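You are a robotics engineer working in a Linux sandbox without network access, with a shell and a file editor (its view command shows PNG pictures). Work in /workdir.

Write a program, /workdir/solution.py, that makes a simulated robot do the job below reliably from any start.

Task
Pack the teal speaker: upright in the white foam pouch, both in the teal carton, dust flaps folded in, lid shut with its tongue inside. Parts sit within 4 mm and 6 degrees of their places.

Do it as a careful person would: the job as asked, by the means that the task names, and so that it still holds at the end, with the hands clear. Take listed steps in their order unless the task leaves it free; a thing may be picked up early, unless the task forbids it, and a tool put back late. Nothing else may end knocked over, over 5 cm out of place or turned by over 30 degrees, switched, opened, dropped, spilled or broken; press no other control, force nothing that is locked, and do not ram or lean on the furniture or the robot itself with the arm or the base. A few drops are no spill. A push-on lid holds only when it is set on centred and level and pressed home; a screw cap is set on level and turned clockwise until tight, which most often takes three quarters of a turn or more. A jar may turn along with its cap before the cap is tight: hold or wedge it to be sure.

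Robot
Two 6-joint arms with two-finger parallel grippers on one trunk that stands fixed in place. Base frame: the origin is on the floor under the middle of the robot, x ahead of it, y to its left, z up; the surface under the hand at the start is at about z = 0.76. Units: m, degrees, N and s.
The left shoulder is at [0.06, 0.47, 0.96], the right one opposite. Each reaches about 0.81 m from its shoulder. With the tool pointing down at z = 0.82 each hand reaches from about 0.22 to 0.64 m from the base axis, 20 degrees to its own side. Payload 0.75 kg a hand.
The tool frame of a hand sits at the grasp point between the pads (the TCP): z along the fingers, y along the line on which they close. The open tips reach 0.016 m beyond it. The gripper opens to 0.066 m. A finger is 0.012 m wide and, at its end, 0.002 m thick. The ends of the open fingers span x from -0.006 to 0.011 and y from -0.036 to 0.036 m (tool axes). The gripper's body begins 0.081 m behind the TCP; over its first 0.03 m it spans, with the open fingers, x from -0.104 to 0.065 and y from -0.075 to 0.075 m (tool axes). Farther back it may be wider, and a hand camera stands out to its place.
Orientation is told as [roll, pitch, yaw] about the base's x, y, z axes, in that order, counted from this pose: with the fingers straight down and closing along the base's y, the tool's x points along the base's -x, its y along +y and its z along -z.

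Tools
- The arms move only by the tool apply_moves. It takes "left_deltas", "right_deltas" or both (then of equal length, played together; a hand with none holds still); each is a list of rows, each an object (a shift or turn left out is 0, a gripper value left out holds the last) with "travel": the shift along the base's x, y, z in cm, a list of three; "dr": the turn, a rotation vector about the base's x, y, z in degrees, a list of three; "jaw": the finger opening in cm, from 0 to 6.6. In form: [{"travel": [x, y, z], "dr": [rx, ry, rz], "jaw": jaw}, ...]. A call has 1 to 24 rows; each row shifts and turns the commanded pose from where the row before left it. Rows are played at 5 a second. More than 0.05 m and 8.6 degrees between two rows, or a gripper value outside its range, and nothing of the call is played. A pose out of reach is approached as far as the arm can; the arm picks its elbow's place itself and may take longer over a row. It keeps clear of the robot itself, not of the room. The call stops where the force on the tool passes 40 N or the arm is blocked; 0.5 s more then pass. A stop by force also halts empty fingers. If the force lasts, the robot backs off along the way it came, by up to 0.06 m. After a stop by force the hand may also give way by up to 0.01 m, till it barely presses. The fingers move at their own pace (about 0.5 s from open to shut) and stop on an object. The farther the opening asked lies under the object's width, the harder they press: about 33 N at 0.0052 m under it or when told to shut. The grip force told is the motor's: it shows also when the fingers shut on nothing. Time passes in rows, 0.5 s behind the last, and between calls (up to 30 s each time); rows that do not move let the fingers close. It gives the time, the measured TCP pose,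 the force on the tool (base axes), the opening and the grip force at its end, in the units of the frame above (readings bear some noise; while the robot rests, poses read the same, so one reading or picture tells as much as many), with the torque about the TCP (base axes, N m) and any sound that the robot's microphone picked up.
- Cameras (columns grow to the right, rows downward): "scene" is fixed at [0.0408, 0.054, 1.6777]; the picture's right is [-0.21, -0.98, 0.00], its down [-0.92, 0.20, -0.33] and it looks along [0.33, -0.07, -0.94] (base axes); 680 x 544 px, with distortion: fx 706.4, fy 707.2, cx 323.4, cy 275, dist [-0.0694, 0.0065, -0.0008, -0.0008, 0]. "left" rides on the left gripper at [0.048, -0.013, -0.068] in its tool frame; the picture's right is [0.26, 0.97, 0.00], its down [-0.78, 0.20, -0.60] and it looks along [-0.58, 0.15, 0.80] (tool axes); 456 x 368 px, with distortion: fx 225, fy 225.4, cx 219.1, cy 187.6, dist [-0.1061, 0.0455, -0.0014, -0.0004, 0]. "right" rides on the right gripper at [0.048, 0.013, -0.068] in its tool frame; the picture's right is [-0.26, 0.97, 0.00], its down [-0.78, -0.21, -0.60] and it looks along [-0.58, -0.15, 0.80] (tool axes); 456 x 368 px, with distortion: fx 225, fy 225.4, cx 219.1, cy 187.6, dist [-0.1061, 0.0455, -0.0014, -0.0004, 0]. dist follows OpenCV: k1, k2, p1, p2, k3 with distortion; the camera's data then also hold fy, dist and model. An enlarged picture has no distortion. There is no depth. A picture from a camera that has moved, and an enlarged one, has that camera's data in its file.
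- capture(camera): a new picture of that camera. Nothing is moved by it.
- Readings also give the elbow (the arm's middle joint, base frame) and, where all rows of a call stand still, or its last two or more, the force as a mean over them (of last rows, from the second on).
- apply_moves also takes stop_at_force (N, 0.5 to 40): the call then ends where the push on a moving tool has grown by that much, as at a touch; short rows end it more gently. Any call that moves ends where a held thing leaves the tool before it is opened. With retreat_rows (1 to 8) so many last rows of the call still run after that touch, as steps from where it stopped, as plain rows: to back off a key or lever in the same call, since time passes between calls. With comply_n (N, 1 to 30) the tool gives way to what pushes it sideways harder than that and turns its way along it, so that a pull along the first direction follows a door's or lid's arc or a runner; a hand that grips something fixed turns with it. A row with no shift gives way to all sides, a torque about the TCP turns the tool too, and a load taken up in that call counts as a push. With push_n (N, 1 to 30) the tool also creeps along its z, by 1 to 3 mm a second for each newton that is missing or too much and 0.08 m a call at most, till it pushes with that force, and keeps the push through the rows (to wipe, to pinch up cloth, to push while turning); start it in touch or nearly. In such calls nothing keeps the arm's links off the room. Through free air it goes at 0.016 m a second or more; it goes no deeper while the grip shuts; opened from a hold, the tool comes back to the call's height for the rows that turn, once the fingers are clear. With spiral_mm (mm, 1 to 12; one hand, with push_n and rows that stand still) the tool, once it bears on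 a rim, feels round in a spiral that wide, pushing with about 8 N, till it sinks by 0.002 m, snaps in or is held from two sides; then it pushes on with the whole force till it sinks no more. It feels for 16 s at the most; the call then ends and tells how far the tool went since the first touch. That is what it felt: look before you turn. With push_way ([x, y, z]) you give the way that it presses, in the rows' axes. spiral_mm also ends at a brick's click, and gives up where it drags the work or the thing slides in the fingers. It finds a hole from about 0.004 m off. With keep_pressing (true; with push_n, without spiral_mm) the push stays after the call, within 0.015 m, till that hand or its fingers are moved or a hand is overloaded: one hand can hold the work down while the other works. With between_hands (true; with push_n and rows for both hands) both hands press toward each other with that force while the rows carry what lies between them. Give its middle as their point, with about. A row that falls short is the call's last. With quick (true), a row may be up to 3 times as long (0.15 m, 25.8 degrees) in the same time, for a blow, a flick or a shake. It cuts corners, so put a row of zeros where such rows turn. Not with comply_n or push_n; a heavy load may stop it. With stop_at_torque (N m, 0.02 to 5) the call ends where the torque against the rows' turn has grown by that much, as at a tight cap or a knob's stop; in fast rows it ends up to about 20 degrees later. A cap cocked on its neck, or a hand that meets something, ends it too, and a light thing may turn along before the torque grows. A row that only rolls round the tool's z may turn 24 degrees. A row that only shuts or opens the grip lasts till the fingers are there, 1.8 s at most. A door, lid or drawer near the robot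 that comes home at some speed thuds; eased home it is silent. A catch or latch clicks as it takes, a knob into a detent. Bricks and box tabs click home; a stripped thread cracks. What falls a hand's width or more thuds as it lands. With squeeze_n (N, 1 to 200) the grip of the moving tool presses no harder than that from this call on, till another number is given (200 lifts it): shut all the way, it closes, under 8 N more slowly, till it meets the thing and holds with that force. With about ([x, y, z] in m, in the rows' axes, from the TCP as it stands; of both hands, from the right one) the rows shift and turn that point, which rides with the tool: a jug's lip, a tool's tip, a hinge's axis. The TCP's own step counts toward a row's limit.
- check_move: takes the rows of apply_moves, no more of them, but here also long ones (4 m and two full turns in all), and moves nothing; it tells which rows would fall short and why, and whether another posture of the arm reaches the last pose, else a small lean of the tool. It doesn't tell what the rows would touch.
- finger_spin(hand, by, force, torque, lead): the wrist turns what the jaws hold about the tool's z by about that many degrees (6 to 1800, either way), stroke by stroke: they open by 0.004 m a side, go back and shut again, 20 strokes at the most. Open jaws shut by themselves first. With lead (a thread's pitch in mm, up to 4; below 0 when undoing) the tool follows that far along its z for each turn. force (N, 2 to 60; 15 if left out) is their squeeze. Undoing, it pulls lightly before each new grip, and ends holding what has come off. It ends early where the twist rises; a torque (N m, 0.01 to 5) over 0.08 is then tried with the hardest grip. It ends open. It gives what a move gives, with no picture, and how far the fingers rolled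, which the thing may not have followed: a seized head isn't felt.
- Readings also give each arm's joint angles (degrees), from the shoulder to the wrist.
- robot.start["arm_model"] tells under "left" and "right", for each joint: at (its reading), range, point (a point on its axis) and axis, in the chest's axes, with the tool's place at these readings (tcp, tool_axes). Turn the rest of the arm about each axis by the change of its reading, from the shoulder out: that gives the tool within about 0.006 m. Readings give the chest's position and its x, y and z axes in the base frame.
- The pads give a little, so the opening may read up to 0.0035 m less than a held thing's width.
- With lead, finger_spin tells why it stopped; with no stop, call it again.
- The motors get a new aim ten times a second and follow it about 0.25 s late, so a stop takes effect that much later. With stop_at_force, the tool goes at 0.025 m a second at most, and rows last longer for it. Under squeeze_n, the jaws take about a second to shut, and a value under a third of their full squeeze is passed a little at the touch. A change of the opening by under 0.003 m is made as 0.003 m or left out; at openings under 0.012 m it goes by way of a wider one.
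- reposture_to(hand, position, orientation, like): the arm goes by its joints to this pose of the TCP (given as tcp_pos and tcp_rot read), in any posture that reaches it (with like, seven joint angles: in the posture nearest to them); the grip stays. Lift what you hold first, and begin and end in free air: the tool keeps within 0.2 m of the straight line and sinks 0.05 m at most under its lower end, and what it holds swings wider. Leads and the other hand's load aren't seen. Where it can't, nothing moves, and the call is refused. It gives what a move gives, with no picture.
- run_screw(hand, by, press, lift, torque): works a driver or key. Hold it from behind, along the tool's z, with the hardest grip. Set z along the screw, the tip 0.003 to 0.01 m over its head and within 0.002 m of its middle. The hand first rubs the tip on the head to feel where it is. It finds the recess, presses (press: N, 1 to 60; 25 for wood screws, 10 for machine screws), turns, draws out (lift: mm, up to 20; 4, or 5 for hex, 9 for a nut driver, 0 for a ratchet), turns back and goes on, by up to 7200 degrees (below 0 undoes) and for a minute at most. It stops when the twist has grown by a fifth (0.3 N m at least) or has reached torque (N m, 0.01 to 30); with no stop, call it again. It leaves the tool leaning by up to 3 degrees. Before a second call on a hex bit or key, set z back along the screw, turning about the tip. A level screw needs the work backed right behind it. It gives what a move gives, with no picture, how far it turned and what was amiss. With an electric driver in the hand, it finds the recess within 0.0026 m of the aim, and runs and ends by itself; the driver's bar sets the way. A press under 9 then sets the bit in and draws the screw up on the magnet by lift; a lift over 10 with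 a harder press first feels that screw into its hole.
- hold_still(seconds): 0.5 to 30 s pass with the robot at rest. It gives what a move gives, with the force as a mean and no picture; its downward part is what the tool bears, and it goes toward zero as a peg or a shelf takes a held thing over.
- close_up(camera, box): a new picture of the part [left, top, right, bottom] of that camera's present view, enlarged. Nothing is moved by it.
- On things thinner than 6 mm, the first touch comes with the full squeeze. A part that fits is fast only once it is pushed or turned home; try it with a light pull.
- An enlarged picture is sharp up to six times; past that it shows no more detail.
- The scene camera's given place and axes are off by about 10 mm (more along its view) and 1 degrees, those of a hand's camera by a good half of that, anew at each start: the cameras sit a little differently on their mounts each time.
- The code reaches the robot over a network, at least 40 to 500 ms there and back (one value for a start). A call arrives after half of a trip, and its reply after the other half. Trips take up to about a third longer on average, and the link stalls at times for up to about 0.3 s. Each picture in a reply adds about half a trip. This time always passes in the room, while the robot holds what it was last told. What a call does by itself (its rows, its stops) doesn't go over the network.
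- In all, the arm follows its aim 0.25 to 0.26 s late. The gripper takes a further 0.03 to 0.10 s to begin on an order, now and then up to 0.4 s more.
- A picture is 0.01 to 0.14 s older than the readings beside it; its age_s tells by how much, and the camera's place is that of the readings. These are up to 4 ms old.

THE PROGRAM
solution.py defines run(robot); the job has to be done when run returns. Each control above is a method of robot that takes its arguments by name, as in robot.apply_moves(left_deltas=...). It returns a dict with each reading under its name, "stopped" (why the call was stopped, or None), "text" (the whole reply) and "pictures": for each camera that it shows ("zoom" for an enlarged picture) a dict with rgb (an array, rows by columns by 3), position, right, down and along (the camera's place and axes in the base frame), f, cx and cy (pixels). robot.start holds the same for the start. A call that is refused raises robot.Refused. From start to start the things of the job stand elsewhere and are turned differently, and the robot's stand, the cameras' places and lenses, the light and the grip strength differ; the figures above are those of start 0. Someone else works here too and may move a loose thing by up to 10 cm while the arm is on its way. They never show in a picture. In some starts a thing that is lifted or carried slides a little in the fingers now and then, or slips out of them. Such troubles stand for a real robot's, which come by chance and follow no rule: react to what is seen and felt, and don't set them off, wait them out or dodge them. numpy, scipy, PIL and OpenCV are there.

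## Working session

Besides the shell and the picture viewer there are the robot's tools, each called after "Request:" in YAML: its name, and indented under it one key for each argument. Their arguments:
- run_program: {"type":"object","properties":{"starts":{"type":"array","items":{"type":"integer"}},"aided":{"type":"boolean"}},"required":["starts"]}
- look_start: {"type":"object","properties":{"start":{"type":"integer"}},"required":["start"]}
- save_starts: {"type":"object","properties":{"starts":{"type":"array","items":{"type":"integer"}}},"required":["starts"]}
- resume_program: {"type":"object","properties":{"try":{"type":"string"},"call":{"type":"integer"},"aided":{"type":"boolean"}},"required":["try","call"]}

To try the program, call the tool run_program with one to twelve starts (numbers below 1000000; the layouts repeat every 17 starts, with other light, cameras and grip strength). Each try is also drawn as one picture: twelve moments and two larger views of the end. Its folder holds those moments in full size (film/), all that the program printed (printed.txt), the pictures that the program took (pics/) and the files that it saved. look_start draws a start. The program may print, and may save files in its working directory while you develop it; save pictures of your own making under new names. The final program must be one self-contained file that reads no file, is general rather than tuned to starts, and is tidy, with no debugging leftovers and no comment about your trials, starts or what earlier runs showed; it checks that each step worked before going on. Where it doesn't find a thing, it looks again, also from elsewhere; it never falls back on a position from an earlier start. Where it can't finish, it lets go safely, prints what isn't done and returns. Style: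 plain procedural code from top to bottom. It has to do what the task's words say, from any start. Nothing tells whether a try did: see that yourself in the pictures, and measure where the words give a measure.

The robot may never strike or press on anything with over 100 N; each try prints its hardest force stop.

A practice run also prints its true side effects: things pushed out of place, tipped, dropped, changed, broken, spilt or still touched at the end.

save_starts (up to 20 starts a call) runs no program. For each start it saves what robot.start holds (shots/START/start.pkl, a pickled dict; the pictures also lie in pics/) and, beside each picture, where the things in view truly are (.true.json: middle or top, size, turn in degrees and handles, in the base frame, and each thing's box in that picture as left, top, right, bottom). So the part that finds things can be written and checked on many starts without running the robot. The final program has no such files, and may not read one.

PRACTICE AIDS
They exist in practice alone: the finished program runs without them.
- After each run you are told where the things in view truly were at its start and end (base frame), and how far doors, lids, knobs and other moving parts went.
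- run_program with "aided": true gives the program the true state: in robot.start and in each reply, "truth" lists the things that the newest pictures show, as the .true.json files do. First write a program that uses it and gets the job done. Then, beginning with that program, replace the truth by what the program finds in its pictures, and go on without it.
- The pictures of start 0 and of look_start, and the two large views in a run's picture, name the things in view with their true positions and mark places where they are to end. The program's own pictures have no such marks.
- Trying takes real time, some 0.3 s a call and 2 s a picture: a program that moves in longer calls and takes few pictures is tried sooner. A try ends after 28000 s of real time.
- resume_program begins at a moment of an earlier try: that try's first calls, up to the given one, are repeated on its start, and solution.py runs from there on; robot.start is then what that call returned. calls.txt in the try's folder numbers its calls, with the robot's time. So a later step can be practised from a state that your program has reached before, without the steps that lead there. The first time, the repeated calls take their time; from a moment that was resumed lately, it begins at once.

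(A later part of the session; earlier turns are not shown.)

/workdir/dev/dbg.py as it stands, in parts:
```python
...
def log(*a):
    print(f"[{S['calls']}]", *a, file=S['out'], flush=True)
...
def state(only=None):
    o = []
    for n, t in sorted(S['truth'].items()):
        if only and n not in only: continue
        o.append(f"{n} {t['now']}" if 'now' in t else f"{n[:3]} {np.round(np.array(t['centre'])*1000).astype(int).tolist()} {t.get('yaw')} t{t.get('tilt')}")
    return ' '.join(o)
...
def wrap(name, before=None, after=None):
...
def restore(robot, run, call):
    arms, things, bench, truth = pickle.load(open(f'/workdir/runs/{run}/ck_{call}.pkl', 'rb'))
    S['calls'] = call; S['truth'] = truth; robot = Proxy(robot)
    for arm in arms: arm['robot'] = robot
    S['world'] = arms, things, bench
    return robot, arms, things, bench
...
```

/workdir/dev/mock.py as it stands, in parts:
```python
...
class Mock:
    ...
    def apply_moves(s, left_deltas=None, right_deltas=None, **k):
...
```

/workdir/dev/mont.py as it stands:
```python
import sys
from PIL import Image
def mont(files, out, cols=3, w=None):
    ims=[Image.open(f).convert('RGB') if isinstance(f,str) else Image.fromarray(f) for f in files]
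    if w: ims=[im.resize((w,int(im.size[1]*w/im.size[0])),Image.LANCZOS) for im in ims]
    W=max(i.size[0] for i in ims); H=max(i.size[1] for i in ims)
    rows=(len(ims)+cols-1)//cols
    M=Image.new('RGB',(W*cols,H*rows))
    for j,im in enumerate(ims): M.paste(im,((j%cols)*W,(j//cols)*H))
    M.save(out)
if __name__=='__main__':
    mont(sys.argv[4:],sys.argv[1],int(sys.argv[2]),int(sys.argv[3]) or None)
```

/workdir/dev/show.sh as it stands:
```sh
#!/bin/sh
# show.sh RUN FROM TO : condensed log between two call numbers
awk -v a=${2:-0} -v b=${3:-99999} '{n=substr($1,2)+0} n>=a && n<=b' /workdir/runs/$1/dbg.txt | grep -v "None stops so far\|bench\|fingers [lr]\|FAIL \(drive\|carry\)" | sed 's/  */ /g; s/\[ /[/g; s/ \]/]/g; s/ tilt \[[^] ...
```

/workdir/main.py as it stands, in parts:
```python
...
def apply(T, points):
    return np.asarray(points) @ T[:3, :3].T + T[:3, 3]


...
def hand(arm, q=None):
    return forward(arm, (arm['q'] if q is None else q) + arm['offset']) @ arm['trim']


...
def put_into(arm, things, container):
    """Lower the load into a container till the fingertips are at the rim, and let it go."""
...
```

```bash
cd /workdir; cat dev/dbg.py; sh dev/show.sh 042_start11 110 130; ls runs/042_start11 | head -20
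```

```text
"""Development wrapper: logs truth, calls and fit overlays of main.py."""
import sys, time, pickle, os; sys.path.insert(0, '/workdir')
import numpy as np, cv2
import main as m
from main import *
from PIL import Image
np.set_printoptions(precision=2, suppress=True, linewidth=200)
S = dict(truth={}, n=0, calls=0, out=open('dbg.txt', 'w'), t0=time.time(), fits=[])
NAMES = {'teal carton': 'carton', 'white foam pouch': 'pouch', 'teal speaker': 'speaker', 'left teal dust flap': 'f+', 'right teal dust flap': 'f-', 'teal carton lid': 'lid', 'tongue of the teal carton': 'tongue'}
def log(*a):
    print(f"[{S['calls']}]", *a, file=S['out'], flush=True)
def note(r):
    for t in r.get('truth') or []:
        if t['name'] in NAMES: S['truth'][NAMES[t['name']]] = t
def state(only=None):
    o = []
    for n, t in sorted(S['truth'].items()):
        if only and n not in only: continue
        o.append(f"{n} {t['now']}" if 'now' in t else f"{n[:3]} {np.round(np.array(t['centre'])*1000).astype(int).tolist()} {t.get('yaw')} t{t.get('tilt')}")
    return ' '.join(o)
FOLDS = ('f+', 'f-', 'lid', 'tongue')
def true_pose(n):
    t = S['truth'][n]; return frame(rz(t['yaw']*DEG), [*t['centre'][:2], t['centre'][2]-t['size'][2]/2])
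def six(T): x = to_six(T); return np.r_[x[:3]*1000, x[3:]/DEG]
class TimeUp(Exception): pass
class Proxy:
    def __init__(s, robot): s.r = robot; s.start = robot.start; s.Refused = robot.Refused; note(robot.start)
    def __getattr__(s, k):
        f = getattr(s.r, k)
        def call(**kw):
            r = f(**kw); S['calls'] += 1; note(r); S['clock'] = r.get('clock', S.get('clock', 0)); S['reply'] = r
            extra = [l for l in r['text'].split('\n') if l and not l.startswith(('left_', 'right_', 'chest', 'clock', 'taken', 'left joints', 'right joints', 'truth')) and 'times;' not in l]
            extra = [l for l in extra if not l.startswith('stops so far')]
            if r.get('stopped') or extra: log('  !', k, r.get('stopped'), ' | '.join(extra)[:300])
            if S['clock'] > S.get('limit', 9e9) and not S.get('over'): S['over'] = True; raise TimeUp()
            return r
        return call
def overlay(pic, mesh, T, others, q):
    img = pic['rgb'].copy()
    try: e = m.outline(mesh, T, others)
    except Exception: return
    for p, s in zip(pixels(pic, apply(T, e['P'])), is_strong(e)):
        if np.abs(p).max() < 3000: cv2.circle(img, tuple(np.round(p*16).astype(int)), 16, (255, 0, 0) if s else (0, 0, 255), -1, cv2.LINE_AA, 4)
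    cv2.putText(img, f"{S['n']} c{S['calls']} q{q:.2f}", (4, 16), 0, 0.55, (255, 255, 0), 2)
    Image.fromarray(img).save(f"fit_{S['n']:03d}.jpg", quality=85); S['n'] += 1
_fit = m.fit
def fit(pic, build, T, form, others, *a, **k):
    U, f, q = _fit(pic, build, T, form, others, *a, **k); overlay(pic, build(f), U, others, q); S['q'] = q; S['form'] = f; S.setdefault('qs', []).append(q)
    return U, f, q
m.fit = fit
def wrap(name, before=None, after=None):
    f = getattr(m, name)
    def g(*a, **k):
        x = before(*a, **k) if before else None
        try: r = f(*a, **k)
        except Trouble as e: log('FAIL', name, e, 'fit', S['n']-1, round(S.get('q', 0), 2)); raise
        if after: after(x, r, *a, **k)
        return r
    setattr(m, name, g); globals()[name] = g
def clock(): return S.get('clock', 0)
def now(): return f't={clock()} real={time.time()-S["t0"]:.0f}'
def after_look(before, r, arm, things, name, *a, **k):
    if r[1] is None: return log('look', arm['side'][0], name, 'fit', S['n']-1, f"q{S['q']:.2f}", 'NONE')
    T = hand(arm) @ arm['mount'] @ r[1]
    log('look', arm['side'][0], name, 'fit', S['n']-1, f"q{S['q']:.2f}", 'change', six(inv(before) @ things[name]['pose'])[[0, 1, 2, 5]].round(1), 'tilt', (T[:2, 2]/DEG).round(1),
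        *(('vs truth', ((things[name]['pose']-true_pose(name))[:3, 3]*1000).round(1)) if name in S['truth'] else ()),
        *(('folds', (things[name]['form']/DEG).round(1), state(FOLDS)) if name == 'carton' and not arm['held'] else ()))
wrap('look', lambda arm, things, name, *a, **k: things[name]['pose'], after_look)
wrap('find_fingers', None, lambda x, r, arm: log('fingers', arm['side'][0], f'q{S["q"]:.2f}', six(inv(arm['given']) @ arm['mount'])[:3]))
wrap('find_on_bench', None, lambda x, r, pic, view, thing: log('bench', thing['name'], 'fit', S['n']-1, f"q{S.get('q', 0):.2f}", None if r is None else six(r)[[0, 1, 5]].round(), state([thing['name']])))
err = lambda arm, H, point: ((apply(hand(arm), point)-apply(H, point))*1000).round(1)
def before_settle(arm, H, point, **k): S['settle'] = (H, point, [err(arm, H, point)])
def after_settle(x, r, arm, H, point, **k): log('  settle', *S.pop('settle')[2], 'turn', six(inv(H) @ hand(arm))[3:].round(1), 'elbow', round(arm['q'][2]/DEG))
wrap('settle', before_settle, after_settle)
wrap('drive', None, lambda x, r, arm, *a, **k: 'settle' in S and S['settle'][2].append(err(arm, *S['settle'][:2])))
wrap('set_jaw', None, lambda x, r, arm, gap, **k: log('  jaw', gap, k, arm['gap'], r.get(arm['side']+'_finger_force'), state(['carton', 'pouch', 'speaker', 'lid', 'tongue'] if len(S['world'][1]) == 1 else ['pouch', 'speaker'])))
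wrap('lower', None, lambda x, r, arm, above, H, point: log('  lower', r, err(arm, H, point)))
wrap('measure_hold', lambda arm, *a: arm['hold'], lambda x, r, arm, *a: log('  hold', r, 'fit', S['n']-1, f"q{S['q']:.2f}", 'gap', arm['gap'], 'change', six(inv(x @ shift(z=0.08)) @ arm['hold'] @ shift(z=0.08)).round(1), 'tips', (apply(inv(arm['hold']), TIP)*1000).round(1)))
wrap('next_move', None, lambda x, r, *a: log('== move', r[0], r[1]['side'], 'pitch', round(tilt_of(frame(DOWN) @ r[2])/DEG), r[3] if isinstance(r[3], str) else six(r[3])[[0, 1, 5]].round(), now()))
def rel(a, b):
    if a not in S['truth'] or b not in S['truth']: return ''
    x = six(inv(true_pose(b)) @ true_pose(a)); return np.r_[x[:3], (x[5]+90) % 180-90].round(1)
wrap('is_seated', None, lambda x, r, arm, things, name, c: log('SEAT', name, r, 'q', np.round(S['qs'][-2:], 2), 'seen', ((things[c]['contents'][0]['V'][:128].mean(0)-speaker_mesh()['V'][:128].mean(0))*1000).round(1) if r else '', 'true', rel('speaker', 'pouch'), rel('pouch', 'carton') if c == 'carton' else ''))
wrap('side_view', None, lambda x, r, *a: log('  side view firmness', round(r[0], 1)))
wrap('nudge', None, lambda x, r, arm, step, **k: log('  nudge', (step*1000).round(1), 'z', round(apply(hand(arm), TIP)[2]*1000-760, 1), state(['lid', 'tongue'])))
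wrap('survey', None, lambda x, r, arms, things, bench, pic: log('area', bench['area'].ravel().round(3)*1000, 'error', bench['error']*1000))
def checkpoint(tag):
    arms, things, bench = S['world']
    pickle.dump(([{k: v for k, v in arm.items() if k != 'robot'} for arm in arms], things, bench, S['truth']), open(f"ck_{S['calls']}.pkl", 'wb'))
    log('CK', tag, state(), *(('IN', rel('speaker', 'pouch'), rel('pouch', 'carton')) if len(things) == 1 else ()), now())
def restore(robot, run, call):
    arms, things, bench, truth = pickle.load(open(f'/workdir/runs/{run}/ck_{call}.pkl', 'rb'))
    S['calls'] = call; S['truth'] = truth; robot = Proxy(robot)
    for arm in arms: arm['robot'] = robot
    S['world'] = arms, things, bench
    return robot, arms, things, bench
wrap('take_stock', lambda robot, arms, things, bench: S.update(world=(arms, things, bench)), lambda x, r, *a: checkpoint('stock'))
for name in ('pick', 'carry', 'fold_flap', 'raise_lid', 'get_behind_lid', 'lower_lid', 'tuck_tongue', 'ease_off', 'shut_lid'):
    wrap(name, None, lambda x, r, *a, name=name, **k: checkpoint(name))
wrap('watch_lid', None, lambda x, r, *a, **k: log('  watch lid', round(r[0]/DEG, 1), 'tips', (r[1]*1000).round(1)))
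wrap('push_lid', None, lambda x, r, arm, angle: log('  push', round(angle/DEG, 1), 'tips', (apply(inv(arm['carton']) @ hand(arm), TIP)*1000).round(1), 'F', S['reply'].get(arm['side']+'_force')))
wrap('follow', None, lambda x, r, arm, poses, **k: log('  follow miss', err(arm, poses[-1], TIP), 'elbow', round(arm['q'][2]/DEG), state(['carton', 'lid', 'tongue'])))
[110] CK pick car [347, 132, 819] 6.0 t0 f+ 132.1 f- 132.1 lid 141.8 pou [254, -56, 819] 92.0 t1 spe [254, -55, 826] 92.0 t1 tongue 100.0 t=208.3
[110] side view firmness 6.2
[113] hold True fit 59 q0.73 gap 0.0566 change [0.7 0.2 -0.1 0.2 -0. 0.] tips [-0.2 0.2 70.]
[113] look l carton fit 60 q0.93 change [-0.2 0. 0.1 -0.2] vs truth [0.2 -4. 0.5]
[115] hold True fit 61 q1.00 gap 0.0566 change [-0. -0. -0.1 -0.2 0.1 -0.] tips [-0.2 0.3 70.1]
[116] settle [-1. 0.3 -1.2] elbow 82
[117] lower True [0.3 -0.1 0.2]
[118] lower True [-0.1 1.1 -0.6]
[119] hold True fit 62 q1.00 gap 0.0566 change [0. 0. 0. -0.1 -0. -0.] tips [-0.2 0.3 70.1]
[119] look l carton fit 63 q0.88 change [0.5 0.5 -0.2 0.4] vs truth [0.6 -3.5 0.3]
[121] settle [-0.7 0.9 3.7] [-1.7 1.9 -1.8] [-0.2 0.2 -1.8] elbow 90
[122] jaw 0.066 {} 0.0661 0.2 pou [346, 130, 809] -175.0 t0 spe [345, 129, 816] -175.0 t0
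[125] look l carton fit 64 q0.97 change [-0.8 -1.3 0.1 -0.1] vs truth [-0. -3.9 0.4] folds [130.9 132.1 145.4 99.9] f+ 132.0 f- 132.0 lid 143.4 tongue 100.0
[125] SEAT pouch False q [0.62 0.8] seen true [1.1 0.9 4. 0.] [-1.1 -0.9 4. -1.]
[129] CK stock car [347, 131, 819] 6.0 t0 f+ 132.0 f- 132.0 lid 143.4 pou [346, 130, 809] -175.0 t0 spe [345, 129, 816] -175.0 t0 tongue 100.0 t=240.8
[129] == move carton left pitch 0 [285. -79. 0.] t=240.8
calls.txt
ck_110.pkl
ck_129.pkl
ck_137.pkl
ck_145.pkl
ck_155.pkl
ck_164.pkl
ck_171.pkl
ck_179.pkl
ck_187.pkl
ck_19.pkl
ck_195.pkl
ck_206.pkl
ck_215.pkl
ck_222.pkl
ck_229.pkl
ck_235.pkl
ck_244.pkl
ck_252.pkl
ck_258.pkl
```

```bash
cd /workdir; cp main.py dev/main_042.py; python3 dev/mont.py /tmp/m.png 2 700 runs/042_start11/fit_064.jpg runs/042_start11/fit_066.jpg runs/042_start13/fit_065.jpg runs/042_start13/fit_066.jpg; grep SEAT runs/04[2]*/dbg.txt runs/03[34]*/dbg.txt | cut -c1-170
```

```text
runs/042_start11/dbg.txt:[48] SEAT speaker True q [0.86 0.72] seen [ 2.5  1.  -0.1] true [1.2 0.7 4.  3. ] 
runs/042_start11/dbg.txt:[125] SEAT pouch False q [0.62 0.8 ] seen  true [1.1 0.9 4.  0. ] [-1.1 -0.9  4.  -1. ]
runs/042_start11/dbg.txt:[206] SEAT pouch True q [0.62 0.75] seen [-0.5 -0.4  2.4] true [ 1.4 -0.4  4.   0. ] [-0.9 -0.5  4.  -1. ]
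runs/042_start12/dbg.txt:[63] SEAT speaker True q [0.5  0.87] seen [5.5 0.7 0.2] true [-4.6 -2.   4.   0. ] 
runs/042_start12/dbg.txt:[112] SEAT pouch True q [0.62 0.65] seen [ 1.  -0.6 14.2] true [-3.   0.2  4.   0. ] [ 2.  -0.1  4.   1. ]
runs/042_start13/dbg.txt:[50] SEAT speaker True q [0.59 0.83] seen [-1.7 -1.5 -0.8] true [-3.9  0.7  4.   0. ] 
runs/042_start13/dbg.txt:[126] SEAT pouch False q [0.59 0.61] seen  true [-2.1 -0.8  4.   0. ] [ 0.7 -3.1  4.   0. ]
runs/042_start13/dbg.txt:[157] SEAT pouch True q [0.49 1.  ] seen [-0.5 -5.3  4.2] true [-2. -1.  4.  0.] [ 1. -3.  4.  0.]
runs/042_start14/dbg.txt:[46] SEAT speaker True q [0.83 0.61] seen [-0.2 -0.7  1. ] true [-0.5  2.2  4.   0. ] 
runs/042_start14/dbg.txt:[128] SEAT pouch True q [0.84 0.69] seen [3.1 2.  1.1] true [-1.   0.1  4.   0. ] [0.1 2.  4.  0. ]
runs/033_start0/dbg.txt:[46] SEAT speaker True q [0.9  0.71] seen [ 3.2  1.5 -0.5] true [-2.  -0.1  4.   1. ] 
runs/033_start0/dbg.txt:[130] SEAT pouch True q [0.57 0.74] seen [3.5 5.1 1.6] true [-0.9  1.1  4.   0. ] [0. 0. 4. 0.]
runs/033_start1/dbg.txt:[51] SEAT speaker True q [0.99 0.54] seen [ 3.1 -1.2 -0. ] true [ 4.  -1.5  4.   0. ] 
runs/033_start1/dbg.txt:[128] SEAT pouch True q [0.6  0.74] seen [0.4 4.9 0.4] true [ 4.  -0.3  4.   0. ] [-0.9  1.1  4.  -1. ]
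runs/033_start15/dbg.txt:[65] SEAT speaker True q [0.63 0.81] seen [-2.1  5.5  0.3] true [-3.   0.9  4.   0. ] 
runs/033_start15/dbg.txt:[124] SEAT pouch True q [0.6  0.75] seen [1.1 2.  1.1] true [-4.1 -0.5  4.   0. ] [-0.2 -2.   4.   1. ]
runs/033_start2/dbg.txt:[82] SEAT speaker True q [0.54 0.94] seen [ 2.4  7.5 -0.2] true [-1.2  1.9  4.   0. ] 
runs/033_start2/dbg.txt:[151] SEAT pouch True q [0.61 0.73] seen [3.7 1.8 0.2] true [-1.1 -0.9  4.   0. ] [-0.2 -2.   4.   1. ]
runs/033_start4/dbg.txt:[45] SEAT speaker True q [0.78 0.61] seen [-3.6  0.7 -0.4] true [-2.2  0.1  4.   0. ] 
runs/033_start4/dbg.txt:[127] SEAT pouch True q [0.9  0.56] seen [-0.5  1.   1.9] true [-3.   0.3  4.   1. ] [ 1.  -0.1  4.   0. ]
runs/033_start5/dbg.txt:[50] SEAT speaker True q [0.67 0.73] seen [ 2.4  3.8 -2.6] true [1.9 2.1 4.  0. ] 
runs/033_start5/dbg.txt:[132] SEAT pouch True q [0.55 0.77] seen [2.  6.3 2.4] true [ 3.  -0.3  4.   0. ] [0.1 1.  4.  0. ]
runs/033_start6/dbg.txt:[43] SEAT speaker True q [0.73 0.69] seen [ 1.8  2.3 -2.1] true [-0.1  1.4  4.   0. ] 
runs/033_start6/dbg.txt:[123] SEAT pouch True q [0.68 0.92] seen [7.4 4.1 1. ] true [-0.9  1.1  4.   0. ] [ 1.  -0.1  4.  -1. ]
runs/033_start7/dbg.txt:[117] SEAT speaker True q [0.83 0.55] seen [3.1 0.1 0.7] true [1.  0.1 4.  0. ] 
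runs/033_start7/dbg.txt:[201] SEAT pouch True q [0.6  0.76] seen [5.1 1.3 2.5] true [0.1 1.  4.  0. ] [ 0.7 -3.1  4.   0. ]
runs/034_start10/dbg.txt:[41] SEAT speaker True q [0.69 0.74] seen [ 1.2 -2.6 -3. ] true [2.6 1.4 4.  0. ] 
runs/034_start10/dbg.txt:[121] SEAT pouch True q [0.84 0.68] seen [5.6 2.6 1.4] true [ 3.  -0.3  4.   0. ] [1.2 1.9 4.  0. ]
runs/034_start3/dbg.txt:[45] SEAT speaker True q [0.82 0.56] seen [1.7 1.7 0.1] true [0.5 0.8 4.  0. ] 
runs/034_start3/dbg.txt:[100] SEAT pouch True q [0.58 0.76] seen [-2.6  0.8 10.1] true [-1.1 -0.9  4.   0. ] [-1.1 -0.9  4.   1. ]
runs/034_start8/dbg.txt:[45] SEAT speaker True q [0.52 0.63] seen [-0.6 -0.2  1.6] true [ 1.4  0.   4.  -1. ] 
runs/034_start8/dbg.txt:[122] SEAT pouch True q [0.78 0.69] seen [4.3 1.6 0.1] true [0.1 1.  4.  0. ] [1.1 0.9 4.  0. ]
runs/034_start9/dbg.txt:[61] SEAT speaker True q [0.56 0.75] seen [ 1.8 -1.2 -0.9] true [ 0.  0.  4. -1.] 
runs/034_start9/dbg.txt:[137] SEAT pouch True q [0.98 0.56] seen [ 4.1 -1.8  1.8] true [-1.9  1.1  4.   0. ] [-0.1 -2.   4.   1. ]
```

View /tmp/m.png

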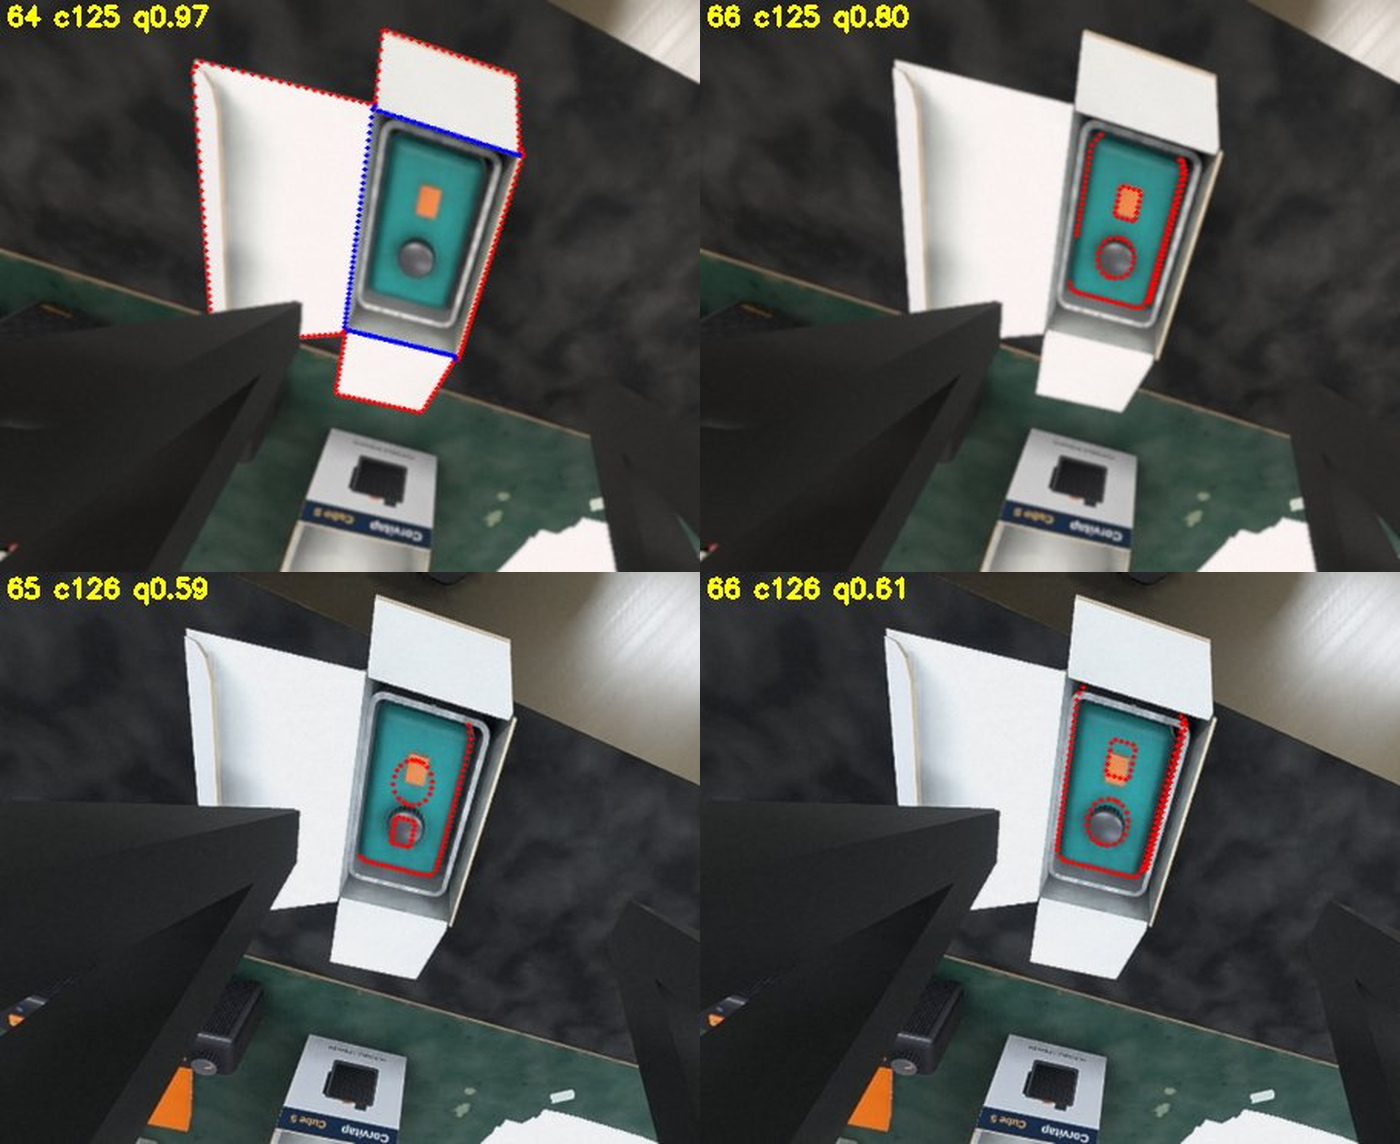

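```bash
cd /workdir; for s in "12 20 63" "13 20 50" "14 20 46"; do set -- $s; echo == $1; sh dev/show.sh 042_start$1 $2 $3 | grep -v "^.... \? \?==\|area"; done
```

```text
== 12
[24] look r pouch fit 31 q1.00 change [2.4 -3.9 -0.3 1.2] vs truth [-2. -3.3 -0.3]
[27] look r pouch fit 33 q1.00 change [-2. -2.4 0. -0.3] vs truth [-0.6 -6.1 -0.2]
[30] look r pouch fit 35 q1.00 change [0. -0.8 -0.4 -1.1] vs truth [0.1 -6.4 -0.6]
[32] look r pouch fit 36 q1.00 change [0.2 0.2 0.2 0.] vs truth [0. -6.1 -0.4]
[34] look r pouch fit 37 q0.99 change [-0.6 -0.2 0.3 -0.2] vs truth [-0.1 -6.8 -0.1]
[36] look r pouch fit 38 q1.00 change [-0. 0.2 0.3 -0.] vs truth [-0.3 -6.7 0.2]
[38] look r speaker fit 39 q0.98 change [-4.7 1. -0.4 -0.8] vs truth [-3. -6.6 -0.4]
[40] look r speaker fit 40 q0.94 change [-0.2 -0.3 -1. 0.1] vs truth [-2.7 -6.5 -1.4]
[42] settle [0.1 -2.3 -0.8] [0.2 0.7 -1.] elbow 112
[43] lower True [-0.9 -1.1 -1.]
[45] settle [-0.9 -1.1 -1.] [0.5 1.3 -1.5] [-0. -0. -1.6] elbow 113
[46] jaw 0 {'squeeze_n': 25} 0.0516 23.0 pou [323, 24, 805] -114.0 t0 spe [308, -188, 808] 155.0 t0
[47] CK pick car [428, 175, 819] 22.0 t0 f+ 132.0 f- 132.0 lid 140.1 pou [323, 24, 805] -114.0 t0 spe [307, -190, 829] 155.0 t0 tongue 100.0 t=87.2
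[47] side view firmness 3.7
[49] hold True fit 41 q0.94 gap 0.0516 change [-0.2 1. -0.2 0.1 0.4 0.2] tips [-0.1 -0.7 66.8]
[49] look r pouch fit 42 q1.00 change [0.7 0.7 -0. 0.1] vs truth [-0.7 -5.8 0.2]
[51] hold True fit 43 q0.97 gap 0.0516 change [-0.1 0.1 -0.2 0.5 -0.4 -0.1] tips [-0.1 -0.9 67.]
[52] settle [0.5 0.5 0.] elbow 48
[53] lower True [-1.1 -0.6 1.4]
[54] lower True [0.5 0.3 1.7]
[55] hold True fit 44 q0.97 gap 0.0516 change [0.1 0.1 -0.1 0.2 -0.2 -0.2] tips [-0.2 -1. 67.1]
[55] look r pouch fit 45 q0.80 change [0. 0.1 -0. -0.1] vs truth [0.3 -5.7 0.1]
[59] settle [1. -0.2 5.8] [-0.1 -2.7 -0.5] [0.5 1. -0.4] [0.5 0.9 -0.4] [0.4 0.5 -0.6] elbow 51
[60] jaw 0.057 {} 0.0568 0.1 pou [320, 28, 805] -113.0 t0 spe [320, 33, 812] -113.0 t0
[63] look r pouch fit 46 q1.00 change [2.2 4. -0.2 0.7] vs truth [-0.4 -6.1 -0.1]
[63] SEAT speaker True q [0.5 0.87] seen [5.5 0.7 0.2] true [-4.6 -2. 4. 0.] 
[63] CK carry car [428, 175, 819] 22.0 t0 f+ 132.0 f- 132.0 lid 140.1 pou [320, 28, 805] -113.0 t0 spe [320, 33, 812] -113.0 t0 tongue 100.0 t=109.9
== 13
[21] look r pouch fit 28 q1.00 change [0.1 -0.1 -0. -0.] vs truth [1.6 -5.8 -0.3]
[23] look r speaker fit 29 q0.97 change [2. -0.2 -0.4 -0.] vs truth [0.4 -4.9 -0.4]
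[26] look r speaker fit 31 q0.95 change [-37.7 -44.4 -0.3 1.6] vs truth [0.4 -4.9 -0.7]
[28] look r speaker fit 32 q0.97 change [0.3 0.7 -0.4 -0.5] vs truth [1.2 -5. -1.1]
[30] look r speaker fit 33 q0.90 change [-1. -0.1 -0.2 -0.] vs truth [0.7 -4.1 -1.3]
[31] settle [-1.1 -0.7 0.1] elbow 95
[32] lower True [-1.2 0.2 -0.4]
[32] settle [-1.2 0.2 -0.4] elbow 96
[33] jaw 0 {'squeeze_n': 25} 0.0516 22.5 pou [449, -34, 805] 101.0 t0 spe [372, -136, 808] -70.0 t0
[34] CK pick car [477, 134, 819] 161.0 t0 f+ 132.0 f- 132.0 lid 140.1 pou [449, -34, 805] 101.0 t0 spe [372, -138, 827] -71.0 t1 tongue 100.0 t=71.0
[34] side view firmness 3.4
[36] hold True fit 34 q0.94 gap 0.0516 change [-0.3 -1.6 -0.2 0.1 -0.1 -0.] tips [-0.1 -0.8 67.3]
[36] look r pouch fit 35 q1.00 change [0.9 0.3 -0.1 -0.1] vs truth [1.1 -4.9 -0.4]
[38] hold True fit 36 q0.97 gap 0.0516 change [0.2 -0.1 -6.4 -0.2 -0.3 0.4] tips [-0.4 -0.7 73.8]
[39] settle [1.1 0.4 -2.7] elbow 46
[40] lower True [-0.2 -0.2 -1.9]
[41] lower True [-0.8 -0.1 0.3]
[42] hold True fit 37 q0.93 gap 0.0516 change [-1. 0.3 -0.9 1.3 0.6 0.3] tips [0.7 -1.1 74.7]
[42] look r pouch fit 38 q1.00 change [-0.2 0.4 -0.3 0.4] vs truth [0.8 -5.2 -0.7]
[46] settle [1.8 2.8 4.7] [-0.3 -2. -0.9] [1.6 1.3 -1.3] [-1.1 -1.2 -1.7] [-0.1 0. -1.1] elbow 48
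[47] jaw 0.057 {} 0.0566 0.0 pou [445, -37, 805] 100.0 t0 spe [445, -41, 812] -80.0 t0
[50] look r pouch fit 39 q1.00 change [-3. 4.3 0.7 -1.2] vs truth [1.2 -6. 0.]
[50] SEAT speaker True q [0.59 0.83] seen [-1.7 -1.5 -0.8] true [-3.9 0.7 4. 0.] 
[50] CK carry car [477, 134, 819] 161.0 t0 f+ 132.0 f- 132.0 lid 140.1 pou [445, -37, 805] 100.0 t0 spe [445, -41, 812] -80.0 t0 tongue 100.0 t=97.6
== 14
[21] look r pouch fit 29 q1.00 change [0.3 0.2 -0.2 -0.1] vs truth [-3.8 5. -0.1]
[23] look r speaker fit 30 q0.96 change [1.8 -3.5 -0.5 1.2] vs truth [-5.3 4.8 -0.5]
[25] look r speaker fit 31 q0.96 change [-0.7 1.1 -0.4 -0.2] vs truth [-4.1 4.3 -0.9]
[26] settle [0.9 -0.3 -0.1] elbow 46
[27] lower True [0.6 0.3 0.4]
[27] settle [0.6 0.3 0.4] elbow 45
[28] jaw 0 {'squeeze_n': 25} 0.0518 21.7 pou [357, -178, 805] -40.0 t0 spe [408, 32, 808] -145.0 t0
[29] CK pick car [411, 157, 819] 137.0 t0 f+ 132.0 f- 132.0 lid 140.1 pou [357, -178, 805] -40.0 t0 spe [407, 32, 824] -145.0 t1 tongue 100.0 t=69.6
[29] side view firmness 3.4
[31] hold True fit 32 q0.99 gap 0.0518 change [-1.1 -0.6 0.1 0.2 -0.2 -0.4] tips [-0.6 -0.6 68.5]
[31] look r pouch fit 33 q1.00 change [-0.5 -0.3 -0.1 0.2] vs truth [-3.2 4.9 -0.2]
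[33] hold True fit 34 q0.98 gap 0.0518 change [-0. 0. -0.1 0. 0. 0.] tips [-0.5 -0.7 68.6]
[34] settle [0.6 -0.3 0.9] elbow 95
[35] lower True [-0.4 -0.1 1.3]
[36] lower True [0.4 -0.8 0.1]
[37] hold True fit 35 q0.94 gap 0.0518 change [0.1 -0. 0. 0.2 -0.2 0.2] tips [-0.6 -0.7 68.6]
[37] look r pouch fit 36 q1.00 change [-1.1 0.7 -0.1 -0.2] vs truth [-2.8 3.6 -0.4]
[42] settle [0.5 0.2 3.8] [0.4 -1.1 0.4] [0.6 1.4 -0.9] [-0.9 -1.1 -0.8] [-0.8 -1.2 -0.7] [-0.6 0.3 -0.6] elbow 102
[43] jaw 0.057 {} 0.0566 0.1 pou [361, -174, 805] -40.0 t0 spe [362, -172, 812] 140.0 t0
[46] look r pouch fit 37 q1.00 change [1.4 -5.6 0.5 0.1] vs truth [-4.3 4.8 0.1]
[46] SEAT speaker True q [0.83 0.61] seen [-0.2 -0.7 1.] true [-0.5 2.2 4. 0.] 
[46] CK carry car [411, 157, 819] 137.0 t0 f+ 132.0 f- 132.0 lid 140.1 pou [361, -174, 805] -40.0 t0 spe [362, -172, 812] 140.0 t0 tongue 100.0 t=97.8
```

```bash
cd /workdir; cat dev/exp.py | head -30; ls runs/042_start12/pics | sed -n 1,12p; ls runs/042_start12/pics | wc -l; sed -n 50,64p runs/042_start12/calls.txt | cut -c1-200; sed -n 1,200p src/f_plan.py
```

```text
import sys; sys.path.insert(0, '/workdir/dev')
import dbg
from dbg import *
def run(robot):
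    robot, arms, things, bench = restore(robot, '034_start10', 171)
    front, rear = arms
    now = lambda k: S['truth'][k]['now']
    m.push_lid(rear, -5 * DEG); m.push_lid(rear, 29 * DEG); m.push_lid(rear, 22 * DEG)
    m.expect(things['carton'], lid=23, tongue=60)
    old = m.expect
    def expect(carton, **a):
        old(carton, **a)
        if a == dict(tongue=100):
            m.nudge(front, carton['pose'][:3, :3] @ [0, -0.002, 0]); robot.hold_still(seconds=15); m.nudge(front, carton['pose'][:3, :3] @ [0, 0.004, 0])
    m.expect = expect
    m.tuck_tongue(front, rear, things, m.watch_lid(front, things)[0])
    z = lambda: apply(hand(rear), TIP)[2]
    def press():
        m.push_lid(rear, -6 * DEG)
        m.drive(rear, [rear['q']], touching=True, rest=2); log('## neutral', round(z()*1000-760, 1), now('lid'), S['reply']['right_force'])
    def leave(tag):
        rear['at'] = 6 * DEG; m.push_lid(rear, 11 * DEG); log('##', tag, now('lid'), now('tongue'), S['clock'])
    for step in (0.0012, 0.002):
        press(); z0 = z()
        for _ in range(14):
            m.nudge(rear, np.array([0, 0, step]))
            if z() > z0 + 0.0015: break
        leave('steps %g' % step)
    for _ in range(3):
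        press(); m.nudge(rear, np.array([0, 0, 0.04]), rest=0); log('## jump', now('lid'), now('tongue'), S['clock'])
000_left.json
000_left.png
000_right.json
000_right.png
000_scene.json
000_scene.png
006_scene.json
006_scene.png
007_zoom.json
007_zoom.png
010_zoom.json
010_zoom.png
98
50 95.4 s apply_moves
51 95.5 s close_up
52 97.0 s apply_moves
53 98.5 s apply_moves
54 100.5 s apply_moves
55 100.6 s close_up
56 101.8 s apply_moves
57 102.9 s apply_moves
58 103.9 s apply_moves
59 105.0 s apply_moves
60 106.2 s apply_moves
61 107.9 s apply_moves
62 109.9 s apply_moves
63 110.0 s close_up
64 113.7 s apply_moves
# ---------------------------------------------------------------- planning

GRIP_DEPTH = {'speaker': 0.017, 'pouch': 0.020, 'carton': 0.017}
GRIP_LINE = {'speaker': -0.0008, 'pouch': 0, 'carton': 0.0343}     # the carton is held by its front wall
HAND_BOXES = np.array([[(-0.006, -0.041, 0.004), (0.011, 0.041, 0.016)],        # fingers
                       [(-0.013, -0.050, -0.014), (0.014, 0.050, 0.004)],
                       [(-0.023, -0.062, -0.039), (0.019, 0.062, -0.014)],
                       [(-0.030, -0.075, -0.081), (0.026, 0.075, -0.039)],
                       [(0.020, -0.035, -0.100), (0.085, 0.035, -0.052)],       # camera
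                       [(-0.104, -0.075, -0.200), (0.085, 0.075, -0.081)]])     # body


def obstacles(things, but=()):
    points = [apply(thing['pose'], thing['points']) for thing in things.values()
              if thing['pose'] is not None and thing['name'] not in but]
    return np.concatenate(points + [[(0, 0, 0)]])


def room(points, T, boxes):
    """The least distance from some points to boxes that stand at the pose T."""
    P = apply(inv(T), points)[:, None]
    return norm(np.maximum(np.maximum(boxes[:, 0] - P, P - boxes[:, 1]), 0), axis=2).min()


def boxes_of(thing):
    """One box round a thing's body and one round what stands out from its top."""
    V, top = thing['mesh']['V'], HEIGHT[thing['name']]
    body = np.array([*HALF_SIZE[thing['name']], top])
    upper = V[V[:, 2] > top - 0.002]
    return np.array([[body * [-1, -1, 0], body], [upper.min(0), upper.max(0)]])


def room_for(arm, points, H):
    """The room round a hand at the pose H and round what it holds."""
    load = room(points, H @ arm['hold'], boxes_of(arm['held'])) if arm['held'] else np.inf
    return min(load, room(points, H, HAND_BOXES))


def pose_cost(arm, points, H, point, most):
    """How awkward a working pose is; infinite where it is out of reach or too tight."""
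    near = norm(H[:2, 3] - arm['shoulder'][:2]) < 0.7
    pose = leaned(arm, H, point, most, LOWEST[2] + 3 * DEG) if near else None
    gap = -1 if pose is None else room(points, pose, HAND_BOXES)
    if gap < 0.004 or not reaches(arm, pose, 3 * DEG):
        return np.inf
    q = joints_for(arm, pose)
    return (tilt_of(pose @ inv(H)) / DEG + max(0, 0.02 - gap) / 0.004
            + (max(0, EASY_ELBOW - q[2]) / (7 * DEG)) ** 2 + (q[5] / (120 * DEG)) ** 2)


def grips(arms, things, name):
    """The ways to hold a thing across its width, as (cost, arm, the thing's pose in the hand)."""
    thing = things[name]
    if thing['pose'] is None:
        return [(0, arm, arm['hold']) for arm in arms if arm['held'] is thing]
    points, found = obstacles(things, but=[name]), []
    middle = [0, GRIP_LINE[name], HEIGHT[name] - GRIP_DEPTH[name]]
    pitches = np.array([0, -10, 10] if name == 'carton' else [0, -10, 10, -20, 20]) * DEG
    for arm, flip, pitch in itertools.product(arms, FLIPS, pitches):
        grip = frame(flip[:3, :3] @ ry(pitch) @ DOWN, middle) @ frame(p=-TIP)
        cost = pose_cost(arm, points, thing['pose'] @ grip, TIP, 5 * DEG) + abs(pitch) / (9 * DEG)
        found += [(cost, arm, inv(grip))] if cost < np.inf else []
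    return found


def best_way(options, points, places, heights):
    """The cheapest of some grips to bring a thing down at one of some places, as (cost, arm, hold, place)."""
    best = (np.inf, None, None, None)
    for (cost, arm, hold), place in itertools.product(options, places):
        for height, most, weight in zip(heights, (6 * DEG, 1.5 * DEG), (0.4, 1)):
            if cost < best[0]:
                cost += weight * pose_cost(arm, points, place @ shift(z=height) @ inv(hold), hold[:3, 3], most)
        if cost < best[0]:
            best = (cost, arm, hold, place)
    return best


def way_into(arms, things, name, container):
    rim, places = HEIGHT[container], [things[container]['pose'] @ flip for flip in FLIPS]
    return best_way(grips(arms, things, name), obstacles(things, but=[name, container]), places,
                    (rim + 0.006, rim + GRIP_DEPTH[name] - HEIGHT[name]))


def transfers(things):
    return [pair for pair in (('speaker', 'pouch'), ('pouch', 'carton')) if pair[0] in things]


def with_pose(things, name, pose):
    return {**things, name: dict(things[name], pose=pose)}


def at_berth(carton):
    """Whether the carton stands where both arms can work on its lid."""
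    off = to_six(inv(carton['berth']) @ carton['pose'])
    return norm(off[:2]) < 0.03 and abs(off[5]) < 9 * DEG


def way_to_berth(arms, things):
    carton, points = things['carton'], obstacles(things, but=['carton'])
    free = room(points, carton['berth'], boxes_of(carton)) > 0.015
    return best_way(grips(arms, things, 'carton'), points, [carton['berth']] * int(free), (0.005, 0))


def hitch(arms, things):
    """How awkward the steps that remain are; a next step that no arm can make counts heavily."""
    cost, most = (min(way_into(arms, things, 'speaker', 'pouch')[0], 60), 8) if 'speaker' in things else (0, 20)
    if not at_berth(things['carton']):
        cost += min(way_to_berth(arms, things)[0] / 4, most)
        things = with_pose(things, 'carton', things['carton']['berth'])
    return cost + (min(way_into(arms, things, 'pouch', 'carton')[0], most) if 'pouch' in things else 0)


def free_places(arms, things, area, name):
    """Free places for a thing on the bench, those that both arms reach well first."""
    points, found = obstacles(things, but=[name]), []
    if name == 'pouch':
        points = np.r_[points, apply(things['carton']['berth'], things['carton']['points'])]
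    points[:, 2] = TABLE
    boxes = boxes_of(things[name]) * [1, 1, 0]
    for yaw in np.arange(0, 360 if name == 'carton' else 180, 30) * DEG:
        half = np.abs(rz(yaw)[:2, :2]) @ HALF_SIZE[name]
        for x, y in itertools.product(*map(np.arange, area[0] + half, area[1] - half, (0.02, 0.02))):
            place = frame(rz(yaw), [x, y, TABLE])
            gap = room(points, place, boxes)
            far = max(norm((place[:3, 3] - arm['shoulder'])[:2]) for arm in arms)
            if gap > 0.02:
                found.append((max(far, 0.52) + max(0, 0.055 - gap), place))
    return [place for _, place in sorted(found, key=lambda entry: entry[0])]


def way_aside(arms, things, area, name):
    """The best place to set a thing down for what follows, as (cost, arm, hold, place)."""
    options, points = grips(arms, things, name), obstacles(things, but=[name])
    places = free_places(arms, things, area, name) if options else []
    if name == 'carton' and way_to_berth(arms, things)[1]:
        places.insert(0, things[name]['berth'])
    best, tried = (np.inf, None, None, None), 0
    for place in places:
        cost, arm, hold, place = best_way(options, points, [place @ flip for flip in FLIPS[:1 + (name != 'carton')]],
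                                          (0.02, 0))
        if cost < np.inf:
            cost = cost / 2 + hitch(arms, with_pose(things, name, place))
            best, tried = min(best, (cost, arm, hold, place), key=lambda entry: entry[0]), tried + 1
        if tried > (20 if best[0] < 8 else 100):
            break
    return best


def next_move(arms, things, area):
    """What to carry next, as (name, arm, hold, goal); the goal is a container's name or a place.

    The carton goes to its berth while it is still empty, so that nothing shifts in it afterwards.
    """
    name, goal = transfers(things)[0] if transfers(things) else (None, 'carton')
    if goal == 'carton' and not at_berth(things['carton']):
        name, cost, (arm, hold, goal) = 'carton', hitch(arms, things), way_to_berth(arms, things)[1:]
    else:
        cost, arm, hold, _ = way_into(arms, things, name, goal)
    if arm and cost < 7:
        return name, arm, hold, goal
    moves = [(hitch(arms, things), name, arm, hold, goal)] if arm else []
    for other in ('pouch', 'speaker', 'carton'):
        if other in things and all(move[0] > (7 if other == 'pouch' else 12) for move in moves):
            cost, arm, hold, place = way_aside(arms, things, area, other)
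            moves += [(cost + 3 + 3 * things[other]['carried'], other, arm, hold, place)] if arm else []
    if not moves:
        raise Trouble('no arm can move the %s on' % name)
    return min(moves, key=lambda entry: entry[0])[1:]
```

```bash
cd /workdir; cat > solution.py <<'EOF'
import sys; sys.path.insert(0, '/workdir/dev')
import dbg
from dbg import *
def run(robot):
    robot, arms, things, bench = restore(robot, '042_start12', 47)
    arm = arms[1]
    dbg.wrap('drive', None, lambda x, r, arm, *a, **k: log('   drive', state(['pouch', 'speaker']), 'gap', arm['gap'], 'foot', (apply(hand(arm), hold[:3, 3])*1000).round(1), r['right_force']))
    hold = arm['hold']
    m.put_into(arm, things, 'pouch')
EOF
```

```text
(no output)
```

Request:
resume_program:
  try: "042_start12"
  call: 47
  aided: true

```text
start 12: the program ran to its end; ended at 110 s after 16 calls; force stops 0; side effects: none; picture: runs/043_start12/film.png
truly, at the start (base frame, m): teal carton middle [0.428, 0.175, 0.819], turned 22.0 degrees; white foam pouch middle [0.323, 0.024, 0.805], turned -114.0 degrees; teal speaker middle [0.308, -0.187, 0.808], turned 155.0 degrees; right teal dust flap middle [0.366, 0.149, 0.889], turned to 132.0 degrees (shut 0.0, open 90.0); tongue of the teal carton middle [0.457, 0.101, 0.926], turned to 100.0 degrees (shut 90.0, open 0.0); teal carton lid middle [0.45, 0.12, 0.899], turned to 140.1 degrees (shut 0.0, open 90.0); volume knob middle [0.563, -0.087, 0.85], turned to 60.0 degrees (shut 0.0, open 120.0); power key middle [0.562, -0.114, 0.846], slid to -0.0 (shut 0.0, open 0.002); left teal dust flap middle [0.491, 0.198, 0.889], turned to 132.0 degrees (shut 0.0, open 90.0); power key middle [0.557, 0.006, 0.846],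 slid to -0.0 (shut 0.0, open 0.002); volume knob middle [0.554, 0.033, 0.85], turned to 60.0 degrees (shut 0.0, open 120.0); volume knob middle [0.565, -0.207, 0.85], turned to 60.0 degrees (shut 0.0, open 120.0); carrying strap middle [0.558, -0.036, 0.809], turned to -0.0 degrees (shut 0.0, open 180.0); carrying strap middle [0.555, -0.156, 0.809], turned to -0.0 degrees (shut 0.0, open 180.0); portable speaker middle [0.56, -0.112, 0.802], turned -96.0 degrees; portable speaker middle [0.555, 0.008, 0.802], turned -86.0 degrees
truly, at the end (base frame, m): teal carton middle [0.428, 0.175, 0.819], turned 22.0 degrees; white foam pouch middle [0.317, 0.027, 0.805], turned -113.0 degrees; teal speaker middle [0.316, 0.028, 0.812], turned -112.0 degrees; tongue of the teal carton middle [0.457, 0.101, 0.926], turned to 100.0 degrees (shut 90.0, open 0.0); right teal dust flap middle [0.366, 0.149, 0.889], turned to 132.0 degrees (shut 0.0, open 90.0); teal carton lid middle [0.45, 0.12, 0.899], turned to 140.1 degrees (shut 0.0, open 90.0); volume knob middle [0.554, 0.033, 0.85], turned to 60.0 degrees (shut 0.0, open 120.0); left teal dust flap middle [0.491, 0.198, 0.889], turned to 132.0 degrees (shut 0.0, open 90.0); power key middle [0.557, 0.006, 0.846], slid to -0.0 (shut 0.0, open 0.002); volume knob middle [0.563, -0.087, 0.85], turned to 60.0 degrees (shut 0.0, open 120.0); portable speaker middle [0.555, 0.008, 0.802], turned -86.0 degrees; carrying strap middle [0.558, -0.036, 0.809], turned to -0.0 degrees (shut 0.0, open 180.0); power key middle [0.562, -0.114, 0.846], slid to -0.0 (shut 0.0, open 0.002); portable speaker middle [0.56, -0.112, 0.802], turned -96.0 degrees; left dust flap middle [0.623, 0.106, 0.894], turned to 90.0 degrees (shut 0.0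, open 90.0); volume knob middle [0.565, -0.207, 0.85], turned to 60.0 degrees (shut 0.0, open 120.0)
truly, parts that move: right teal dust flap turns from 0 (shut) to 90 (open) degrees: 132 at the start, 132 to 132 on the way, 132 at the end; tongue of the teal carton turns from 90 (shut) to 0 (open) degrees: 100 at the start, 100 to 100 on the way, 100 at the end; teal carton lid turns from 0 (shut) to 90 (open) degrees: 140.1 at the start, 140.1 to 140.1 on the way, 140.1 at the end; volume knob turns from 0 (shut) to 120 (open) degrees: 60 at the start, 60 to 60 on the way, 60 at the end; power key slides from 0 (shut) to 2 (open) mm: -0 at the start, -0 to -0 on the way, -0 at the end; left teal dust flap turns from 0 (shut) to 90 (open) degrees: 132 at the start, 132 to 132 on the way, 132 at the end; volume knob turns from 0 (shut) to 120 (open) degrees: 60 at the start, 60 to 60 on the way, 60 at the end; volume knob turns from 0 (shut) to 120 (open) degrees: 60 at the start, 60 to 60 on the way, 60 at the end
```

```bash
cd /workdir; cat $(ls -d runs/043*)/dbg.txt | cut -c1-200
```

```text
[47]   side view firmness 3.7
[48]    drive pou [323, 24, 805] -114.0 t0 spe [245, 59, 947] -114.0 t3 gap 0.0516 foot [245.5  57.3 897.7] [-5.1, -16.8, -6.4]
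[49]   hold True fit 0 q0.96 gap 0.0516 change [-0.2  0.9 -0.2  0.1  0.3  0.2] tips [-0.1 -0.7 66.8]
[49] look r pouch fit 1 q1.00 change [ 0.5  0.4 -0.   0.1] tilt [0. 0.] vs truth [-0.4 -6.1  0.2]
[50]    drive pou [323, 24, 805] -114.0 t0 spe [319, 22, 919] -114.0 t3 gap 0.0516 foot [320.   18.9 870.1] [7.2, 15.0, -0.5]
[51]   hold True fit 2 q0.97 gap 0.0516 change [-0.   0.1 -0.2  0.5 -0.3 -0.1] tips [-0.1 -0.9 67. ]
[52]    drive pou [323, 24, 805] -114.0 t0 spe [320, 22, 904] -114.0 t3 gap 0.0516 foot [320.   18.  855.2] [1.6, 4.0, 1.0]
[52]   settle [-0.9 -0.4 -3.3] turn [-0.1  0.1 -0.2] elbow 49
[53]    drive pou [323, 24, 805] -114.0 t0 spe [321, 22, 888] -114.0 t1 gap 0.0516 foot [320.2  16.6 838.4] [-8.0, -14.0, -5.3]
[53]   lower True [-0.6 -1.8 -0.2]
[54]    drive pou [323, 24, 805] -114.0 t0 spe [322, 23, 841] -114.0 t0 gap 0.0516 foot [321.1  17.2 791.2] [-0.9, -1.1, -0.6]
[54]   lower True [ 0.3 -1.2 -0.4]
[55]   hold True fit 3 q0.95 gap 0.0516 change [ 0.   0.1 -0.2  0.3 -0.1 -0.2] tips [-0.2 -1.  67.1]
[55] look r pouch fit 4 q0.83 change [ 0.3  0.  -0.   0. ] tilt [ 0. -0.] vs truth [-0.3 -5.9  0.2]
[56]    drive pou [323, 24, 805] -114.0 t0 spe [322, 23, 836] -114.0 t1 gap 0.0516 foot [321.4  17.7 787.2] [-8.0, -14.3, -3.3]
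[57]    drive pou [323, 24, 805] -114.0 t0 spe [323, 25, 836] -114.0 t1 gap 0.0516 foot [322.   19.9 787.1] [2.9, 5.2, -2.3]
[58]    drive pou [322, 24, 805] -114.0 t0 spe [321, 25, 836] -114.0 t1 gap 0.0516 foot [319.5  20.  787. ] [2.7, 6.3, -1.6]
[59]    drive pou [322, 24, 805] -114.0 t0 spe [322, 24, 836] -114.0 t1 gap 0.0516 foot [321.2  19.1 787.2] [4.5, 9.6, -1.8]
[59]   settle [ 0.1 -1.7  3.6] [ 0.8 -1.3 -0.5] [ 1.5  0.9 -0.6] [-1.1  1.  -0.6] [ 0.6  0.  -0.4] turn [ 0.1 -0.  -0.1] elbow 51
[60]    drive pou [317, 27, 805] -113.0 t0 spe [316, 28, 812] -112.0 t0 gap 0.0568 foot [320.9  18.9 787.2] [3.2, 6.7, -0.5]
[60]   jaw 0.057 {} 0.0568 0.2 pou [317, 27, 805] -113.0 t0 spe [316, 28, 812] -112.0 t0
[61]    drive pou [317, 27, 805] -113.0 t0 spe [316, 28, 812] -112.0 t0 gap 0.0568 foot [321.2  19.6 830.8] [2.1, 2.1, -3.6]
[62]    drive pou [317, 27, 805] -113.0 t0 spe [316, 28, 812] -112.0 t0 gap 0.0656 foot [333.3   3.3 907.2] [8.7, 14.8, 5.1]
[63] look r pouch fit 5 q1.00 change [-0.3  6.6 -0.6  0.9] tilt [-0.2  0.2] vs truth [-0.4 -6.3 -0.4]
[63] SEAT speaker True q [0.56 0.81] seen [1.8 0.8 0.6] true [-0.5 -1.3  4.   1. ] 
```

```bash
cd /workdir; cat > solution.py <<'EOF'
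def show(r):
    print([(t['name'][-7:], t['centre'], t['yaw']) for t in r['truth'] if t['name'] in ('teal speaker', 'white foam pouch')], r['right_grip_width'], r['right_finger_force'])
def run(robot):
    show(robot.start)
    show(robot.apply_moves(right_deltas=[{'jaw': 6.6}, {}], squeeze_n=200))
EOF
sed -n 57,62p runs/043_start12/calls.txt; head -3 runs/043_start12/calls.txt
```

```text
57 102.7 s apply_moves
58 103.8 s apply_moves
59 104.8 s apply_moves
60 106.0 s apply_moves
61 107.7 s apply_moves
62 109.7 s apply_moves
1 0.8 s apply_moves
2 3.5 s apply_moves
3 4.3 s apply_moves
```

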